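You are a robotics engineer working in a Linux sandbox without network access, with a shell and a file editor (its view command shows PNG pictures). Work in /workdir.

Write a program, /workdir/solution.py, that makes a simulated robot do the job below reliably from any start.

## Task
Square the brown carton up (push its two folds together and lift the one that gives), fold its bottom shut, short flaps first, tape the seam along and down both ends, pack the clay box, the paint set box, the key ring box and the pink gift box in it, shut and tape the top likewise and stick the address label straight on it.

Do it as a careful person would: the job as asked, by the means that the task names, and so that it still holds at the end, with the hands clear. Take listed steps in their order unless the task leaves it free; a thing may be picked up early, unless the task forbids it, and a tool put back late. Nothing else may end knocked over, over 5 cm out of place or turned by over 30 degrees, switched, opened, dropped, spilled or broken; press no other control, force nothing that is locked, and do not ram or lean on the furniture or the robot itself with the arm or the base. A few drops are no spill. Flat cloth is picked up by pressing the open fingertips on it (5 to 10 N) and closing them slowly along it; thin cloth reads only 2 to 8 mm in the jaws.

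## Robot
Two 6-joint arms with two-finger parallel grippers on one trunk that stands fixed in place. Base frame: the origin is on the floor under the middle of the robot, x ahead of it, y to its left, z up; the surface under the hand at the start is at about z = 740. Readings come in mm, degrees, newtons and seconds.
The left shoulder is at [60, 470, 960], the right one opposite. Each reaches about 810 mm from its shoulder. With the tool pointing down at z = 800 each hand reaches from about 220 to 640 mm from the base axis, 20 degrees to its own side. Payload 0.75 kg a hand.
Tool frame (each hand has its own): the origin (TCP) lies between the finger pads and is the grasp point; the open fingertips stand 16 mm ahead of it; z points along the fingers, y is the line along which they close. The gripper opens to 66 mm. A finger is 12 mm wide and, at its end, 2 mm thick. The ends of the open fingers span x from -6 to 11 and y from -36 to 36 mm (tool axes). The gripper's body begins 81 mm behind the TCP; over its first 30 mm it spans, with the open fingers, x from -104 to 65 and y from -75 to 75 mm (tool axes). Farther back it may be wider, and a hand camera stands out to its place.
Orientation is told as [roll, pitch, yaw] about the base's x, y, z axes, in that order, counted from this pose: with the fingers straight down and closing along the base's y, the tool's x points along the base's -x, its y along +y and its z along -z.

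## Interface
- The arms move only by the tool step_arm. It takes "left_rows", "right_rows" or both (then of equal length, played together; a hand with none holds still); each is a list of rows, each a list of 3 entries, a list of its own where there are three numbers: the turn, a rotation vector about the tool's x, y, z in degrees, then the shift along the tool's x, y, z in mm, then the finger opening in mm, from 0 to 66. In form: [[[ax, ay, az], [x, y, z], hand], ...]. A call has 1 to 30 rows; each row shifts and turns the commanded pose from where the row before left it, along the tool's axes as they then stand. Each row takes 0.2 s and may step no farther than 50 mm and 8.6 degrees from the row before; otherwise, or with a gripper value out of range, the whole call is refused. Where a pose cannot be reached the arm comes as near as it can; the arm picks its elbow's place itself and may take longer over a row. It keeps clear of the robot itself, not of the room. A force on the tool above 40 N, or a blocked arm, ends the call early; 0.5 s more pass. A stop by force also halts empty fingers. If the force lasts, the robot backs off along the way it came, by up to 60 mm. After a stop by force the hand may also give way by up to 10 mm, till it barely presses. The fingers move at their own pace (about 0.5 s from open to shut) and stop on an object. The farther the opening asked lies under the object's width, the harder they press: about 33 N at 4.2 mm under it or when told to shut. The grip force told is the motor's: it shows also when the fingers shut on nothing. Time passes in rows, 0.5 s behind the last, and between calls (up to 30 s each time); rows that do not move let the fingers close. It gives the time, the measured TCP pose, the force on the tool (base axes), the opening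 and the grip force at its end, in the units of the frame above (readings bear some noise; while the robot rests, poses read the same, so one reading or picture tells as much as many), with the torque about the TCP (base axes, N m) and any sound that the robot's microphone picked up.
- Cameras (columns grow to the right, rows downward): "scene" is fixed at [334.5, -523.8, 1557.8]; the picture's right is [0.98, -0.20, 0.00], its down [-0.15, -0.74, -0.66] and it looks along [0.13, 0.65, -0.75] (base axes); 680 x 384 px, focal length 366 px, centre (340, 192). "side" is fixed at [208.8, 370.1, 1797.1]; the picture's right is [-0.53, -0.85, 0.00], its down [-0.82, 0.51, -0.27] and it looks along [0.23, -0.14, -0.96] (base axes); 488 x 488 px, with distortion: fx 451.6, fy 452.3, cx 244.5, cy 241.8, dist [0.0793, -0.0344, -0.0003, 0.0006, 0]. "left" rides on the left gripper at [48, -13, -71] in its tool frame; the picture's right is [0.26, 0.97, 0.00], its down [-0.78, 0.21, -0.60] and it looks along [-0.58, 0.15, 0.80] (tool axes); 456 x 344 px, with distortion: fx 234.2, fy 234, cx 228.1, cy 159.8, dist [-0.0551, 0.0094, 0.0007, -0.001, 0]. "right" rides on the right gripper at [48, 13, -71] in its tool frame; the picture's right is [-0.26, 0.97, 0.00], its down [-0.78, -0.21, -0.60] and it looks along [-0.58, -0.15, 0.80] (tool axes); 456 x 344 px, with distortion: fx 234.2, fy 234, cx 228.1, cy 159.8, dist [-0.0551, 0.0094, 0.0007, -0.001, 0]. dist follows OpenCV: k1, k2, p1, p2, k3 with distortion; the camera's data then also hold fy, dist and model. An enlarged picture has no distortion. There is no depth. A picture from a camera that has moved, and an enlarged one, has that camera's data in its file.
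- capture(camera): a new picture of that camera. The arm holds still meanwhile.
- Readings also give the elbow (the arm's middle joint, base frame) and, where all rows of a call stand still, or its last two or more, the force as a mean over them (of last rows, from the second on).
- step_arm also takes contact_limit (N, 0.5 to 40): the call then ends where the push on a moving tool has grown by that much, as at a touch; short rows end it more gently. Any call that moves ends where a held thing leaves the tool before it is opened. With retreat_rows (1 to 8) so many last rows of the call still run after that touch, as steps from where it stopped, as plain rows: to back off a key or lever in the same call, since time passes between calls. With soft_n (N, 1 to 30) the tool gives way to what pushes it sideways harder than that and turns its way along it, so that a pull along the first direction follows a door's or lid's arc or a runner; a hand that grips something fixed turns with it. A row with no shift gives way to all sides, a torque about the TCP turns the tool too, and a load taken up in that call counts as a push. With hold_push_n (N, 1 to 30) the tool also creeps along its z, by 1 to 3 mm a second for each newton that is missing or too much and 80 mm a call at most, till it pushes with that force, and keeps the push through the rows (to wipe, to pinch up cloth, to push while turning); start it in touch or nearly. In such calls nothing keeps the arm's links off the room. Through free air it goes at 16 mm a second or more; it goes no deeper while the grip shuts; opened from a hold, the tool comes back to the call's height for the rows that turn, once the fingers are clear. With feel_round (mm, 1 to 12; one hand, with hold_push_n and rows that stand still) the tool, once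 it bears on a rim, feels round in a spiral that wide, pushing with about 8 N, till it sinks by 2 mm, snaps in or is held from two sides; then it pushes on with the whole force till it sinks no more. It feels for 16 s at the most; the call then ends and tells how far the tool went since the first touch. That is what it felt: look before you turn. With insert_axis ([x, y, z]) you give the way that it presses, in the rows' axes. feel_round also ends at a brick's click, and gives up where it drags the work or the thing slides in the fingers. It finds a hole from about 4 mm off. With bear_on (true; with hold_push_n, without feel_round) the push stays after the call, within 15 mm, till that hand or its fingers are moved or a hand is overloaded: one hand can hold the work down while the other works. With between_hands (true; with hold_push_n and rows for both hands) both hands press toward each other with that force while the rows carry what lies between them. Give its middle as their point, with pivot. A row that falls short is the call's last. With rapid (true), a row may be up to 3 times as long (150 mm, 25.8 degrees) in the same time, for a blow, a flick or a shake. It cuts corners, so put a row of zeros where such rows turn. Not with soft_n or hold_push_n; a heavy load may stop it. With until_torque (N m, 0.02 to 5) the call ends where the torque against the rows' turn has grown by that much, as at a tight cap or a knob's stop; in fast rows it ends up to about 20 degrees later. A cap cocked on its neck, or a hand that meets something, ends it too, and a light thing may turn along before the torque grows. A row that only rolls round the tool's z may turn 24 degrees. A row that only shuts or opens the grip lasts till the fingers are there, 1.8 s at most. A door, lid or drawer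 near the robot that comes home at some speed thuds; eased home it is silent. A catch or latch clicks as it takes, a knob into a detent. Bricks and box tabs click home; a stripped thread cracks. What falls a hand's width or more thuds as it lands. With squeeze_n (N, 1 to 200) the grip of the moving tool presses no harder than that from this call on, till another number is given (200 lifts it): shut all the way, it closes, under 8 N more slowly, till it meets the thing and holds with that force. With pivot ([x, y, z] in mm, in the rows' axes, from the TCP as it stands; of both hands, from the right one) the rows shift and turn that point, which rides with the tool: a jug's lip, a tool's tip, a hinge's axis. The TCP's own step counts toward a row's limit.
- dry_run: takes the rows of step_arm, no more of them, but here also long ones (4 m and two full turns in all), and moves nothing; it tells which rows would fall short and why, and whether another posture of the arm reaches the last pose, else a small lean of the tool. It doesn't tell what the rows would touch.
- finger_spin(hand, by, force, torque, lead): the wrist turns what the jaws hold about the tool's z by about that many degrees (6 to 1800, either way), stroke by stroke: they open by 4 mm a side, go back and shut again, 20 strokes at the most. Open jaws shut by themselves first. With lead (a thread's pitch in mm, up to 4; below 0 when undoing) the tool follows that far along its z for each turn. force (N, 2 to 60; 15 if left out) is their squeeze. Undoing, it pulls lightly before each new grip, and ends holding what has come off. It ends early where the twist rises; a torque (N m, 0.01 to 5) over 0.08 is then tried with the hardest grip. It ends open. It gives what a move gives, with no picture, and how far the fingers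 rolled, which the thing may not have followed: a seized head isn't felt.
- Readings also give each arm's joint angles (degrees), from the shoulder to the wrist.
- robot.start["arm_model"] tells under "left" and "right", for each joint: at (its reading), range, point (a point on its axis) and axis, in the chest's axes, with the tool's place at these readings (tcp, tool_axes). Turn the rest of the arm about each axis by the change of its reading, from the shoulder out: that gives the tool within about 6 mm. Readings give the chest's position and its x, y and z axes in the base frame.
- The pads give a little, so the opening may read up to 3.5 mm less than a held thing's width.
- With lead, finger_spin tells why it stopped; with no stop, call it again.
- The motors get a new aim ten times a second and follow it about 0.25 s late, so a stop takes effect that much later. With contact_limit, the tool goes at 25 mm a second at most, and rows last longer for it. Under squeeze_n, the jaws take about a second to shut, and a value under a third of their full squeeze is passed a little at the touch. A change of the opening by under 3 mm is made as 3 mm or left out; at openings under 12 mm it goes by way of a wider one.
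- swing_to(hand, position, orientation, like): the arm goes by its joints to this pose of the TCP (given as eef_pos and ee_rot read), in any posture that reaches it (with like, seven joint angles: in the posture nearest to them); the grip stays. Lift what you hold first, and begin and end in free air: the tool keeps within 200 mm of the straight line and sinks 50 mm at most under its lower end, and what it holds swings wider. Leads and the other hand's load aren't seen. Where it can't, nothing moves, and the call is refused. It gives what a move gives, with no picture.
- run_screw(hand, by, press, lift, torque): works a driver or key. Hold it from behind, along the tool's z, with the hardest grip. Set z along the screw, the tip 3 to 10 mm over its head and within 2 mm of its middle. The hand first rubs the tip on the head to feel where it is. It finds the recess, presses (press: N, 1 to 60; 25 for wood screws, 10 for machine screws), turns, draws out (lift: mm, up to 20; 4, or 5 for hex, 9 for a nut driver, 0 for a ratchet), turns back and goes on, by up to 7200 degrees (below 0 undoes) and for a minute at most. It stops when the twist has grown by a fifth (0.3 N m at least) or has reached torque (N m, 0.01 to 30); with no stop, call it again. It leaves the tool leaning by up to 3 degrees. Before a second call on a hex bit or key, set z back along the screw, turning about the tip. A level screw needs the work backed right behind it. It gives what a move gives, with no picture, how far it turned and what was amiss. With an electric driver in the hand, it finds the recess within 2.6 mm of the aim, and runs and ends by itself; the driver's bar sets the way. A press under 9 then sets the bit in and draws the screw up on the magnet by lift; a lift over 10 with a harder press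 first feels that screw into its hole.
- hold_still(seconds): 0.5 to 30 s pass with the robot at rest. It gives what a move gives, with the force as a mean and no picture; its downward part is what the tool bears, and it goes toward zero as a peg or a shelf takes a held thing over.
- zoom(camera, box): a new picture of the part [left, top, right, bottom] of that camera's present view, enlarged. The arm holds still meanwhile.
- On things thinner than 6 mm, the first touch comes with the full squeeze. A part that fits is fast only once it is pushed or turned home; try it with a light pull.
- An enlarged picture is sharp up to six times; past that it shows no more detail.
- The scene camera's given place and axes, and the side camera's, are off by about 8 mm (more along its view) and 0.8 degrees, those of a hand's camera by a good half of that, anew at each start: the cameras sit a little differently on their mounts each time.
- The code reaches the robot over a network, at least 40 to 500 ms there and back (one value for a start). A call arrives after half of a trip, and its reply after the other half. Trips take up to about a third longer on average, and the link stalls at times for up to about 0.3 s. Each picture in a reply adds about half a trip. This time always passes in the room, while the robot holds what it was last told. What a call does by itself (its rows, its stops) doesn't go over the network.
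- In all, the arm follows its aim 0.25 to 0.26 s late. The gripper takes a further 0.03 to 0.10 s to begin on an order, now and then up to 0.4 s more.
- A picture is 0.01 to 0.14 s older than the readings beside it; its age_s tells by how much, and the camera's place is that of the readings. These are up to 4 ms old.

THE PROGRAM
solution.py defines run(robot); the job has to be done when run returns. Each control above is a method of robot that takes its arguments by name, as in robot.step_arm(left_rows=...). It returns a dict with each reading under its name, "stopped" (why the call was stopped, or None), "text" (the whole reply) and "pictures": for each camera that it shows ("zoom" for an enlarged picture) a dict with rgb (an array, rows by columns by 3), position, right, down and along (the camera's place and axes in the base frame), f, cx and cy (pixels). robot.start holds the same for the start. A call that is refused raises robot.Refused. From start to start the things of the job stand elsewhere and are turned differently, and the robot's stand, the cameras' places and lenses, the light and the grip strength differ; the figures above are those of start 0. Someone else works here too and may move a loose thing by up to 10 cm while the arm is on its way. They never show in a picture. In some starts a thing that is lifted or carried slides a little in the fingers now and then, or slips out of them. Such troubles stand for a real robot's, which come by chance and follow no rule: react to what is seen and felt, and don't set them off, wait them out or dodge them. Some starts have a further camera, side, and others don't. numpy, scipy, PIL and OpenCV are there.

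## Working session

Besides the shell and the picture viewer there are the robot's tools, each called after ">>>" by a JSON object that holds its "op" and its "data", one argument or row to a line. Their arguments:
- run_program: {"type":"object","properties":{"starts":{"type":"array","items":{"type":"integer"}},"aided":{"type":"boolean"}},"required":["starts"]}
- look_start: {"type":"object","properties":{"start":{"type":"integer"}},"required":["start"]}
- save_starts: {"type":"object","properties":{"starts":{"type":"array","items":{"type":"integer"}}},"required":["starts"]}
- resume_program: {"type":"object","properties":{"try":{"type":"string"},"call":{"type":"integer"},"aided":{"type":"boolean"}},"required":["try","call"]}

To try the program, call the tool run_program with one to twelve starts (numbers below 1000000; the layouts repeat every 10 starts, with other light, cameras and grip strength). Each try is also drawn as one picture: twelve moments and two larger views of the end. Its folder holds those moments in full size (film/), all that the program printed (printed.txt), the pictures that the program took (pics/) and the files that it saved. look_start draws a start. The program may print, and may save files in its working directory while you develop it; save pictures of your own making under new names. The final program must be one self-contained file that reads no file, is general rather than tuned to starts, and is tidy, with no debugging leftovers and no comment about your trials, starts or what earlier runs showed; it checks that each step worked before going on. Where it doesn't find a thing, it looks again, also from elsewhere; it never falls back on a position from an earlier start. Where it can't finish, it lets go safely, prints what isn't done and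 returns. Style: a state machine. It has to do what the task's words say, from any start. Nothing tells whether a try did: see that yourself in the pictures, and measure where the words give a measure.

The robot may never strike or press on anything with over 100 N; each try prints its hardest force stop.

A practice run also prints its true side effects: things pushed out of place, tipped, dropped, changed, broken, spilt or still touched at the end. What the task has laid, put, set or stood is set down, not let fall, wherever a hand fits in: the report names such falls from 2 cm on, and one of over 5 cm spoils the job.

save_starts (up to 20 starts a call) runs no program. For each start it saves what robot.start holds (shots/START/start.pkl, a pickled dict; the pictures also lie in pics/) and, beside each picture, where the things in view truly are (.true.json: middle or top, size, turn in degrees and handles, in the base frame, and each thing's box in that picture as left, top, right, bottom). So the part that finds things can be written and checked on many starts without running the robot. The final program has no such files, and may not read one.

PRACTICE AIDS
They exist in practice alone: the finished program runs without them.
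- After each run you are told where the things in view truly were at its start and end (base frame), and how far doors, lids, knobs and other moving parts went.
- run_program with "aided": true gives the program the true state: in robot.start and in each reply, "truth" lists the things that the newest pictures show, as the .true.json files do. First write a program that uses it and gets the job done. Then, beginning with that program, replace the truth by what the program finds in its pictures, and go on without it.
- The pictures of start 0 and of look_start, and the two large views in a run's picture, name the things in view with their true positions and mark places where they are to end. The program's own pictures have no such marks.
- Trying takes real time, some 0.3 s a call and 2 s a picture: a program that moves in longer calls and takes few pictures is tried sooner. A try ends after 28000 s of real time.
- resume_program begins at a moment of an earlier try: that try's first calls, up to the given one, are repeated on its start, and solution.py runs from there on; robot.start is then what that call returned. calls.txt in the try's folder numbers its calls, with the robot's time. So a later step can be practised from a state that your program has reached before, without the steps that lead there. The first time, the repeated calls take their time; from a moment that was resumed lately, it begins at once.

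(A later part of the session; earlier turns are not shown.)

View /workdir/runs/109_start44/film.png

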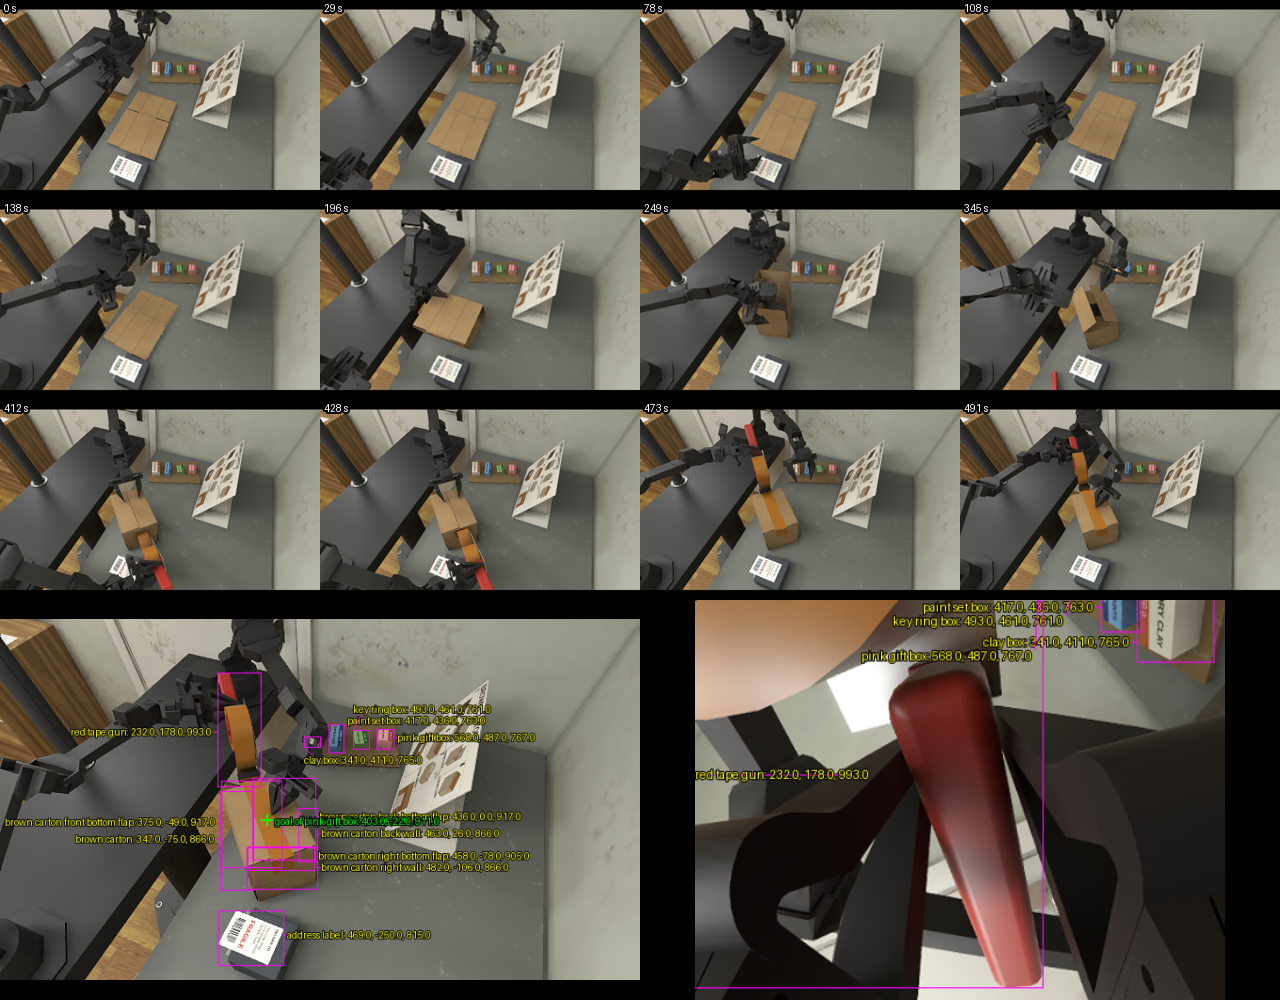

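```bash
cd /workdir; sed -n 262,452p dev/src/g_job.py
```

```text
        return self.true_up

    # ---- folding an end shut

    def taping_place(self):
        """Within reach of both arms, and so far from the label feeder that the gun's roll passes it."""
        for shift in range(0, 40, 3):
            place = Carton(self.carton.stance, max(420, self.front + 68), self.place[LABEL][1] + 218 + shift,
                           141 + shift / 16, *self.carton.numbers[3:])
            if self.obstacles[LABEL].distance(place.point(np.arange(-260, -110, 5)[:, None], 0, place.top - 60)).min() > 36:
                break
        return place

    def crease(self):
        """Fold both short flaps right against their walls, so that they stay flat, and carry the carton to the tape."""
        carton, goal = self.carton, self.taping_place()
        for side, pose in zip(SIDES, straddlers(carton, -52, -55)):
            self.go(side, raised(side, pose, 50))
        way = ((-48, -55), (-38, -55), (-10, -48), (6, -30), (9, 0), (9, 32))
        self.move_both(*[straddlers(carton, inside, depth) for inside, depth in way], step=9)
        self.move_both(*[straddlers(carton, 4, 32, 0)] * 4)
        check(all(4.5 < arm.opening < 14 for arm in self.arm.values()), 'a short flap is not folded against its wall')
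        self.move_both(*[straddlers(carton.toward(goal, k), 4, 32 - 4 * (k < 1), 0) for k in np.linspace(0, 1, 9)],
                       step=9, turn=3)
        out = straddlers(goal, 9, -10)
        self.move_both(*[straddlers(goal, 9, 32)] * 3, out, [raised(*hand, 80, 20) for hand in zip(SIDES, out)], step=12)
        self.expect(goal.folded(100, carton.flaps[1], 100, carton.flaps[3]))
        return self.shut

    def fold_long_flaps(self):
        """Both flaps go down at once, so that the pushes cancel; if one is ahead, it goes first and is leant on."""
        carton = self.carton
        back, front = carton.flaps[1], carton.flaps[3]
        first = min(back, front)
        spread = first < -25

        def hands(angle, off, push=0):
            return folders(carton, angle, np.interp(angle, (-55, -24, 55, 90), (65, 59, 59, 50)), off, push)

        ready = folders(carton, first - 17, 88) if spread else folders(carton, first, 66, 24)
        for side, pose in zip(SIDES, ready):
            self.go(side, raised(side, pose, 50, 12))
        self.move_both(ready, step=12)
        self.move_both(hands(first, 4), step=6)
        path = [hands(angle, -2, min(9.5, 2 + (angle - first) * (.3 if spread else .6)))
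                for angle in np.append(np.arange(first + 4, 90, 4), 92)]
        if abs(back - front) < 25:
            self.move_both(*path)
        else:
            ahead = int(front > back)
            self.move(SIDES[ahead], *[pair[ahead] for pair in path + [hands(92, -2, 24)]])
            self.move(SIDES[1 - ahead], *[pair[1 - ahead] for pair in path])
            self.move_both(path[-1])
        check(max(arm.point(TIP)[2] for arm in self.arm.values()) < carton.top + 9, 'the long flaps do not go down')

    def shut(self):
        """Fold both long flaps down, and hand them over to the left hand alone."""
        carton = self.see_carton(self.carton.folded(100, 48, 100, 48))
        self.fold_long_flaps()
        self.move(LEFT, *[folders(carton, angle)[0] for angle in range(85, 10, -10)])
        self.shift(LEFT, carton.w * 20 + Z * 35)
        self.expect(carton.folded(100, 40, 100, 90), carton.folded(100, 5, 100, 90))
        carton = self.see_carton(sides=(LEFT,))
        self.expect(carton, carton.folded(100, carton.flaps[1], 100, 45), carton.folded(100, carton.flaps[1], 100, 5))
        check(carton.flaps[1] > 24 and carton.flaps[3] > 70, 'a long flap has not folded')
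        self.go(LEFT, seam_holder(carton, 32, 88))
        self.move(LEFT, seam_holder(carton, 32, 43), seam_holder(carton, 10, 24, 5), seam_holder(carton, 0, 6, 9),
                  seam_holder(carton, 0, 2, 24), step=6)
        self.shift(RIGHT, ZERO, Z * 40 - carton.w * 60)
        self.expect(carton.folded(100, 90, 100, 90))
        check(self.left.point(TIP)[2] < carton.top + 8, 'the long flaps are not held shut')
        return self.fetch_gun

    # ---- taping

    def hold_gun(self, grasp):
        self.grasp, arm = grasp, self.right
        arm.spot, arm.load = grasp.point(ROLLER), (GUN_MASS, grasp.point(GUN_CENTRE))
        arm.held = np.column_stack([grasp.point(GUN_BALLS[:, :3]), GUN_BALLS[:, 3]])

    def roll(self, *stops, step=6, turn=2.5):
        self.move(RIGHT, *[taping(self.carton, self.grasp, *stop) for stop in stops], step=step, turn=turn)
        check(16 < self.right.opening < 32, 'the tape gun has left the hand')

    def roller_height(self):
        return self.right.point(self.right.spot)[2] - self.carton.top

    def see_grasp(self, views, spread):
        """Measure how the gun sits in the hand."""
        hand = self.right.pose

        def model(x):
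            gun = Grasp(*x).gun
            return posed(HANDLE_AND_TAPE, hand.p + hand.R @ gun.p, hand.R @ gun.R)

        result = fit(views, model, self.grasp._replace(give=0), spread, amber, (45, 28, 16, 9, 5, 3, 3), step=4)
        check(result.share > .35, 'the tape gun is not to be seen in the hand')
        self.hold_gun(Grasp(*result.x[:3]))

    def see_seam(self, first=-100):
        """Find the dark line between the flaps in a picture of the left hand, which looks along it."""
        view, carton = self.picture(LEFT), self.carton
        s, w = first + np.arange(0, 121, 6.), np.arange(-30, 30.1, .5)
        light = view.sample(brightness, view.project(carton.point(s[:, None, None], w[:, None], carton.top)))
        light = np.nan_to_num(light, nan=255) / np.median(np.nan_to_num(light, nan=255), 1)[:, None]
        dark = light.min(1) < .75
        if dark.sum() > 10:
            line, misses = np.polyfit(s[dark], w[light.argmin(1)][dark], 1, full=True)[:2]
            if misses < dark.sum():
                self.expect(Carton(carton.stance, *carton.point(0, line[1], 0)[:2],
                                   carton.heading - heading((1, line[0])), *carton.numbers[3:]))
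        return view

    def gun_path(self, place, grasp, lift):
        """The way to rear the gun up, from the heading nearest to its own with which the wrist can take it."""
        for yaw in np.arange(place[2], place[2] - 25, -1):
            path = propping((*place[:2], yaw), self.home, grasp, lift)
            if all(self.right.postures(pose, 1, 4) for pose in path):
                return path
        raise Unreachable('the hand cannot turn to the tape gun')

    def fetch_gun(self):
        self.find(GUN, RIGHT, self.place[GUN], 130)
        path = self.gun_path(self.place[GUN], PICK, 1)
        pick = path[0].having(jaw=44)
        check(clearance(pick, [self.obstacles[LABEL]]) > -2, 'the tape gun lies too near the label feeder')
        self.go(RIGHT, pick.shifted(Z * 70))
        self.move(RIGHT, pick, step=8)
        self.settle(RIGHT)
        self.grip(RIGHT, 0)
        check(18 < self.right.opening < 25, 'the handle is not between the fingers')
        del self.obstacles[GUN]
        self.right.load = (.4, NIP)
        self.move(RIGHT, *path[1:], step=12)
        self.hold_gun(Grasp())
        self.shift(RIGHT, Z * 60, step=12)
        self.play({RIGHT: joint_path(self.right, [self.right.posture, GUN_UP, GATES[1]], 0, 30, 5)})
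        self.swing(RIGHT, GATES[-1])
        return self.tape_first_end

    def carry_gun(self, *stop):
        q = self.right.solve(taping(self.carton, self.grasp, *stop), GATES[-1])
        self.play({RIGHT: joint_path(self.right, [self.right.posture, q], 0, 30, 5)})

    def press_wall(self, end, first, last):
        """Press the tape on to an end wall at spots from the first height and lean to the last, zigzag over its middle."""
        inward, s, sag, rips = -self.carton.t * end, 124, 0, []

        def press(*stops, step=3):
            self.roll(*[((s + off) * end, height + sag, lean * end, inward * push, 0, aside) for off, push in stops],
                      step=step, turn=2)
            rips.append(self.heard('rip'))
            self.hold_gun(self.grasp._replace(give=-end * np.interp(self.right.opening - self.snug, *GIVING)))

        height, lean, aside = *first, 0
        press((19, 0), step=8)
        for height, lean, aside in np.column_stack([np.linspace(first, last, 6), np.tile((5, -5), 3) + end + 1]):
            press((6, 0), (1, 2))
            for _ in range(5):
                sag = np.clip(sag - .6 * (self.roller_height() - height), -10, 12)
                press((0, WALL_PUSH))
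                lacking = WALL_PUSH - self.right.pressing(inward)
                s = np.clip(s - 1.5 * lacking, 116, 132)
                if lacking < .5 and abs(self.roller_height() - height) < 4:
                    break
            self.shift(RIGHT, -inward * 6)
        self.shift(RIGHT, Z * 4 - inward * 8)
        self.hold_gun(self.grasp._replace(give=0))
        check(any(rips) or self.carton.stance in self.taped, 'no tape came off on an end wall')

    def tape_first_end(self):
        self.carry_gun(-160, 40, -20)
        self.snug = self.right.opening
        self.see_grasp([self.see_seam()], (6, 8, 4, .1))
        self.press_wall(-1, (-47, 54), (-13, 62))
        self.roll((-140, 14, -50, ZERO, -6), (-135, 32, -25, ZERO, -10), (-110, 34, 0, ZERO, -10))
        return self.tape_seam

    def tape_seam(self):
        self.see_grasp([self.see_seam()], (5, .1, .1, .1))
        carton = self.carton
        self.roll((-97, 22, 0), (-97, 9, 0, -Z * 8), step=3)
        height = self.roller_height()
        self.roll((-97, height, 0, -Z * 12), (-14, height, 0, -Z * 12), step=5)
        self.shift(LEFT, ZERO, Z * 30, carton.t * 85)
        self.see_grasp([self.see_seam(-12)], (5, .1, .1, .1))
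        carton = self.carton
        self.shift(LEFT, Z * 30 + carton.w * 170 - carton.t * 85)
        self.roll((0, height, 0, -Z * 12), (110, height, 27, -Z * 12), step=5)
        self.roll(*[(105, height, 48 - 2 * push, -Z * push) for push in np.arange(9.5, 4, -.7)])
        self.go(LEFT, top_holder(carton, 35).shifted(carton.w * 40))
```

```bash
cd /workdir; cat dev/src/f_hands.py dev/src/e_rig.py
```

```text
# ------------------------------------------------------------------------------ where the hands go on the carton

CHISEL_EDGES = vec(0, -2, 16), vec(0, -33, 16)


def raised(side, pose, height, lean=15):
    """The pose with its fingertips higher, leaning toward the shoulder to stay in reach."""
    tip = pose.p + pose.R @ TIP
    return placed(tip + Z * height, rot(np.cross(Z, SHOULDER[side] - tip), lean) @ pose.R, pose.jaw, ZERO)


def pressers(carton, push, lift=0, came_from=None):
    """Both hands' open fingertips on the flat carton; they lean into the way that they have come."""
    R, poses = rot(Z, carton.heading - 90) @ DOWN, []
    for s in (30, -180):
        way = carton.point(s, 0, 0) - (came_from or carton).point(s, 0, 0)
        poses.append(placed(carton.point(s, 0, TABLE + 9 + lift), R, 66, way * 3 / max(norm(way), 8) - Z * push))
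    return poses


def chisels(carton, angle, aside, off=0., lifts=(0., 0.), effort=1.):
    """The left fingers, shut, at the fold on the table; one right finger in the notch of the fold that rises."""
    def by_angle(angles, values):
        return np.interp(angle, angles, values)

    square = rot(Z, carton.heading - 90)
    along = carton.t * by_angle((20, 35, 60, 90, 104, 115), (17, 9, 6, 2.5, 2, 0)) * effort
    down = Z * by_angle((15, 35, 60, 90, 130), (0, 3, 9, 14, 12)) * effort
    notch = carton.point(-LENGTH / 2 - WIDTH * cos(angle) - 1.5 * sin(angle) - off, aside,
                         TABLE + CARD + WIDTH * sin(angle) + lifts[1])
    return (placed(carton.point(LENGTH / 2 + off, aside, TABLE + by_angle((20, 30, 60), (2.5, 5.5, 9.5)) + lifts[0]),
                   square @ rot(X, -by_angle((65, 100), (28, 41))) @ DOWN, 0, -along, spot=CHISEL_EDGES[0]),
            placed(notch, square @ rot(X, by_angle((8, 45, 90), (15, 40, 45))) @ DOWN, 66, along - down,
                   spot=CHISEL_EDGES[1]))


def opening_path(flat, goal, aside, angles, lifts=(0., 0.)):
    """The chisels at each angle, while the carton is taken from where it lay to the goal."""
    start = max(34, flat.skew)
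    return [chisels(flat.toward(goal, ramp(angle, start, start + 38)), angle, aside, 0, lifts) for angle in angles]


def on_flap(hinge, out, angle, radius, off):
    """A point `off` outside a flap that is folded inward by the angle; `out` is its wall's outward direction."""
    return hinge + out * (off * cos(angle) - radius * sin(angle)) + Z * (radius * cos(angle) + off * sin(angle))


def end_holders(carton, skew, jaw):
    """Both hands round the short flaps, their tips on the end walls, which they turn to the skew."""
    R = rot(Z, skew - 90) @ axes_zx(leaning(-carton.w, 13), -carton.w)
    return [placed(carton.point(end * (LENGTH + CARD) / 2, 0, carton.short_hinge - 6), R, jaw) for end in (1, -1)]


def straddlers(carton, inside, depth, jaw=66):
    """Both hands astride the end walls, their middles `inside` them and their tips `depth` under the hinges."""
    R = axes_zx(leaning(-carton.w, 13 if carton.flaps[3] > -30 else 20), -carton.w)
    return [placed(carton.point(end * (LENGTH / 2 - inside), 18, carton.short_hinge - depth), R, jaw) for end in (1, -1)]


def folders(carton, angle, radius=50, off=0, push=0):
    """Both hands' shut fingertips on the long flaps."""
    lean = np.interp(angle, (0, 90), (29, 42))
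    poses = []
    for side in (1, -1):
        out = carton.w * side
        R = axes_zy(leaning(carton.t * side, 25) * cos(lean) - out * sin(lean), carton.w)
        point = on_flap(carton.point(-15, 76.75 * side, carton.long_hinge), out, angle, radius, off + 5.5)
        poses.append(placed(point, R, 0, -push * (out * cos(angle) + Z * sin(angle))))
    return poses


def seam_holder(carton, aside, height, push=0):
    """The open left hand with a fingertip on each long flap."""
    return placed(carton.point(42, aside, carton.top + height), axes_zx(leaning(carton.t, 35), carton.t), 66, -Z * push)


def top_holder(carton, height, push=0):
    """The shut left fingers on the middle of the taped carton, from behind, clear of the gun."""
    way = rot(Z, -66) @ carton.t
    return placed(carton.point(-5, 15, carton.top + height), axes_zx(leaning(way, 42), way), 0, -Z * push)


def flippers(carton, z, turn, pitch, off=0, push=8):
    """The shut left fingers as a pivot on the back wall; the open right ones on the front wall turn the carton."""
    w = carton.w
    R = rot(w, turn - 160) @ axes_zx(w, -Z)
    return (placed(carton.point(0, 82.5 + off, z), axes_zx(-w - .75 * carton.t - .6 * Z, -Z), 0, -w * push),
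            placed(carton.point(0, -78.5 - off - 6 * sin(pitch), z), R @ rot(Y, -pitch * np.sign(R[2, 0])), 66, w * push))


def spreaders(carton, angle, radius=52, push=0):
    """Both hands' open fingertips on the inside of the long flaps."""
    return [placed(on_flap(carton.point(0, 75 * side, carton.long_hinge), out, angle, radius, -7),
                   axes_zx(leaning(out, np.interp(angle, (-60, 0), (30, 22))), -carton.w), 66,
                   push * (out * cos(angle) + Z * sin(angle)))
            for side in (1, -1) for out in [carton.w * side]]


# ------------------------------------------------------------------------------------- the tape gun and the label

NIP = vec(0, 0, 8)  # where the gun's handle lies between the pads
GUN_BALLS = np.array([(190, -28, 0, 36), (157, -18, 0, 38), (84, 25, 0, 66), (14, 0, 0, 30), (-86, 0, 0, 24)], float)
GUN_MASS, GUN_CENTRE = .66, vec(70, 16.5, -3)
GUN_UP = vec(5, 10, 80, 84, 60, -95)  # a posture on the way to the gates in which the gun keeps hanging


class Grasp(NamedTuple):
    """How the gun sits in the hand: turned about the pads' axis, slid along and into the jaws, and prising them open."""
    slant: float = 83.
    slid: float = -2.
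    deep: float = -11.
    give: float = 0.

    @property
    def gun(self):
        R = rot(Y, self.slant) @ np.column_stack([Z, -Y, X]) @ rot(Z, self.give)
        return Pose(NIP - R @ vec(self.slid, 0, self.deep), R)

    def point(self, in_gun):
        return self.gun.p + in_gun @ self.gun.R.T

    def hand(self, roller, R, push=ZERO):
        """The hand's pose for the gun's roller at a point, with the gun's axes R."""
        return placed(roller, R @ self.gun.R.T, 0, push, spot=self.point(ROLLER))


PICK = Grasp(86, 0, -15)


def propping(place, home, grasp, lift):
    """The gun is too long to be lifted level, so it is reared up with its roller on the table until it hangs."""
    here, start = (vec(x, y, TABLE) + rot(Z, yaw) @ ROLLER for x, y, yaw in (place[:3], home[:3]))
    stages = np.array([(0, 0, place[2], *(here - start)[:2]), (16, -3, -21, -21, -42), (37, 16, -24, -37, -58),
                       (53, 41, -32, -51, -63), (73, 62, -33, -65, -66)])
    path = []
    for stage in np.linspace(0, 4, 21):
        pitch, roll, turn, dx, dy = (np.interp(stage, range(5), column) for column in stages.T)
        R = rot(Z, turn) @ rot(Y, pitch) @ rot(X, roll)
        lowest = np.append(-12.5 * unit(R[2, :2] - (1e-3, 0)), -29)
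        path.append(grasp.hand(start + vec(dx, dy, lift * min(1, 3 * stage) - R[2] @ lowest), R))
    return path


def taping(carton, grasp, s, height, lean, push=ZERO, roll=0, aside=0):
    """The roller over the seam; the gun leans toward the left end, and when it leans far it is square to the end walls."""
    yaw = (carton.skew - 90) * ramp(abs(lean), 30, 50)
    R = rot(carton.t, roll) @ rot(Z, yaw) @ axes_zx(-carton.w, leaning(carton.t, lean))
    return grasp.hand(carton.point(s, aside, carton.top + height), R, push)


def label_holder(edge, heading, slope, jaw):
    """The right fingers round the end of a label that leaves its edge with this heading and slopes down."""
    R = rot(Z, heading) @ rot(Y, slope)
    return placed(edge + R @ vec(11, -8, 0), axes_zy(R @ rot(Z, 30) @ X, R @ Z), jaw)

# --------------------------------------------------------------------------------------- the robot as a whole

PARKED = {side: Pose(vec(330, -MIRROR[side] * 440, 1060), DOWN, 66) for side in SIDES}
GATES = {1: vec(28, 0, 84, 30, 15, -30), -1: vec(28, 0, 104, -20, -15, 20)}
TIP_CORNERS = np.array([(8, 32.4, 16), (8, -32.4, 16)])


def nudged(pose, error):
    """The pose turned and shifted along its own axes by six numbers."""
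    return Pose(pose.p + pose.R @ error[3:], pose.R @ from_rotvec(error[:3]))


class Rig(Arms):
    """The arms with their cameras and with what they know to be in the way."""

    def __init__(self, robot):
        super().__init__(robot)
        start = robot.start
        self.fixed = {name: View(name, picture) for name, picture in start['pictures'].items() if name not in SIDES}
        self.camera_error = {name: np.zeros(6) for name in start['pictures']}
        self.mount = {}
        for side in SIDES:
            R = Rotation.from_euler('xyz', start[side + '_ee_rot'], degrees=True).as_matrix() @ DOWN
            camera = View(side, start['pictures'][side]).told
            self.mount[side] = Pose(R.T @ (camera.p - start[side + '_eef_pos']), R.T @ camera.R)
        self.obstacles = {}

    def blocks(self, but=()):
        return ROOM + [block for name, block in self.obstacles.items() if name not in but]

    def space(self, side, jaw):
        return Space(self.arm[side], self.arm[OTHER[side]], self.blocks(), jaw)

    def go_posture(self, side, q, jaw=None, step=42, turn=7.5):
        """Go through free air to a posture with the wrist bent as it is now."""
        arm = self.arm[side]
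        jaw = arm.jaw if jaw is None else jaw
        for tries_left in (2, 1, 0):
            try:
                if arm.adrift:
                    self.swing(side, arm.posture)
                way = self.space(side, max(jaw, arm.jaw)).way(arm.posture, q)
                return self.play({side: joint_path(arm, way, jaw, step, turn)})
            except Stopped:
                if not tries_left or arm.has_dropped:
                    raise
                step, turn = step / 2, turn / 1.5

    def bend_wrist(self, side, bent, **pace):
        """Have the wrist bent down (1) or up (-1). It swings through its stretched posture high over the table."""
        if self.arm[side].posture[4] * bent < 0:
            self.go_posture(side, GATES[-bent], **pace)
            self.swing(side, GATES[bent])

    def go(self, side, pose, bent=1):
        postures = self.arm[side].postures(pose, bent, margin=2)
        if not postures:
            raise Unreachable(f'the {side} hand cannot reach {pose.p.round()}')
        self.bend_wrist(side, bent)
        self.go_posture(side, postures[0], pose.jaw)

    def camera_pose(self, view):
        """Where the view's camera truly was."""
        pose = view.told
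        if view.camera in SIDES:
            arm, mount = self.arm[view.camera], self.mount[view.camera]
            tool = arm.at(view.reading + arm.offset)
            pose = Pose(tool.p + tool.R @ mount.p, tool.R @ mount.R)
        return nudged(pose, self.camera_error[view.camera])

    def prepared(self, view):
        """The view with its camera put right and the robot's own parts blinded out."""
        if view.camera in SIDES:
            arm, mount = self.arm[view.camera], self.mount[view.camera]
            R = view.told.R @ mount.R.T
            view.reading = nearest(inverse(arm.side, Pose(view.told.p - R @ mount.p, R)) or [arm.reading], arm.reading)
        view.pose = self.camera_pose(view)
        for arm in self.arm.values():
            pose = arm.pose
            halo = vec(1, 1, 1) * (2 * CORNERS - 1)[:, None] * (1.5 if arm.side == view.camera else 4)
            for finger in fingers(arm.opening):
                view.cover((finger + halo).reshape(-1, 3) @ pose.R.T + pose.p)
            if arm.side != view.camera:
                centres, radii, _ = arm_balls(arm.side, arm.q, arm.opening, EMPTY)
                ring = np.array([view.pose.R @ vec(cos(a), sin(a), 0) for a in range(0, 360, 30)])
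                for centre, radius in zip(centres[12:], radii[12:]):
                    view.cover(centre + ring * (radius + 3))
        return view

    def picture(self, camera):
        return self.prepared(View(camera, self.call('capture', camera=camera)['pictures'][camera]))

    def close_ups(self, point, size):
        """Enlarged pictures of the fixed cameras round a point, from those that have it in view."""
        views = []
        for name, whole in self.fixed.items():
            pose = self.camera_pose(whole)
            middle, corner = whole.project(point, pose), whole.light.shape[::-1]
            half = whole.focus[0] * size / 2 / norm(point - pose.p)
            if (middle > 0).all() and (middle < corner).all():
                box = np.concatenate([np.maximum(middle - half, 0), np.minimum(middle + half, corner)])
                reply = self.call('zoom', camera=name, box=[int(v) for v in box])
                views.append(self.prepared(View(name, reply['pictures']['zoom'])))
        return views

    def viewpoint(self, side, point, bearing, slope, spin, distance):
        """The pose whose camera sees the point from this bearing and slope, a little above its picture's middle."""
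        gaze = -(rot(Z, bearing) @ vec(cos(slope), 0, sin(slope)))
        camera = axes_zy(gaze, rot(Z, bearing) @ -X + Z * 1e-3) @ rot(Z, spin) @ rot(X, -13)
        R = camera @ self.mount[side].R.T
        return Pose(point - gaze * distance - R @ self.mount[side].p, R, 66)

    def look(self, side, point, bearing, slope, distance):
        """A picture of the point by the hand's camera, from as near the given side as the arm can get; or none."""
        arm, space = self.arm[side], self.space(side, 66)
        for turned in (0, 20, -20, 45, -45):
            poses = [self.viewpoint(side, point, bearing + turned, slope, spin, distance) for spin in range(-180, 180, 15)]
            postures = [q for pose in poses for q in arm.postures(pose, 1, 10) if q[2] > 45 and space.room(q) > 25]
            if postures:
                self.bend_wrist(side, 1)
                self.go_posture(side, nearest(postures, arm.postures(PARKED[side], 1)[0]), 66)
                return [self.picture(side)]
        return []

    def park(self, *sides):
        for side in sides:
            self.go(side, PARKED[side])

    def fingertips(self, side, views):
        """Pixels of the open fingertips' corners. The fingers are what stays dark in all of a hand's pictures."""
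        bright = cv2.resize(np.max([view.light for view in views], 0), None, fx=4, fy=4, interpolation=cv2.INTER_CUBIC)
        pixels = []
        for corner in TIP_CORNERS:
            tip, root = views[0].project(np.array([corner, corner * vec(0, 1.4, -1.2)]), self.mount[side])
            window = np.mgrid[-130:130, -130:130].reshape(2, -1).T + (tip * 4).astype(int)
            light = bright[window[:, 1], window[:, 0]]
            dark = (window[light < np.percentile(light, 5) + 28] + .5) / 4
            ahead = dark @ unit(tip - root)
            pixels.append(dark[ahead > ahead.max() - .5].mean(0))
        return np.array(pixels)

    def fit_errors(self, views, carton):
        """Fit the errors of the arms and the cameras, together with the place of the flat carton."""
        own = {side: [view for view in views if view.camera == side] for side in SIDES}
        tips = {side: self.fingertips(side, own[side]) for side in SIDES}

        def cameras(x):
            self.left.offset, self.left.seat, self.right.offset, self.right.seat, *errors = x[3:].reshape(-1, 6)
            self.camera_error = dict(zip(self.camera_error, errors))
            return [self.camera_pose(view) for view in views]

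        def marks():
            misses = [own[side][0].project(TIP_CORNERS, nudged(self.mount[side], self.camera_error[side])) - tips[side]
                      for side in SIDES]
            return np.tile(np.ravel(misses) * .4, 30)

        spread = np.concatenate([(30, 30, 3)] + [(1, 1, 1, 2.5, 2.5, 3), (.4, .4, .01, 5, 4, 3)] * 2 + [
            (.35, .35, .35, 4, 4, 5) if name in SIDES else (.8, .8, .8, 8, 8, 12) for name in self.camera_error])
        result = fit(views, lambda x: lying_carton((*x[:3], 2)), np.append(carton[:3], np.zeros(len(spread) - 3)),
                     spread, kraft, (45, 35, 25, 16, 10, 6, 4, 3), cameras=cameras, marks=marks)
        for arm in self.arm.values():
            arm.adopt()
        return result
```

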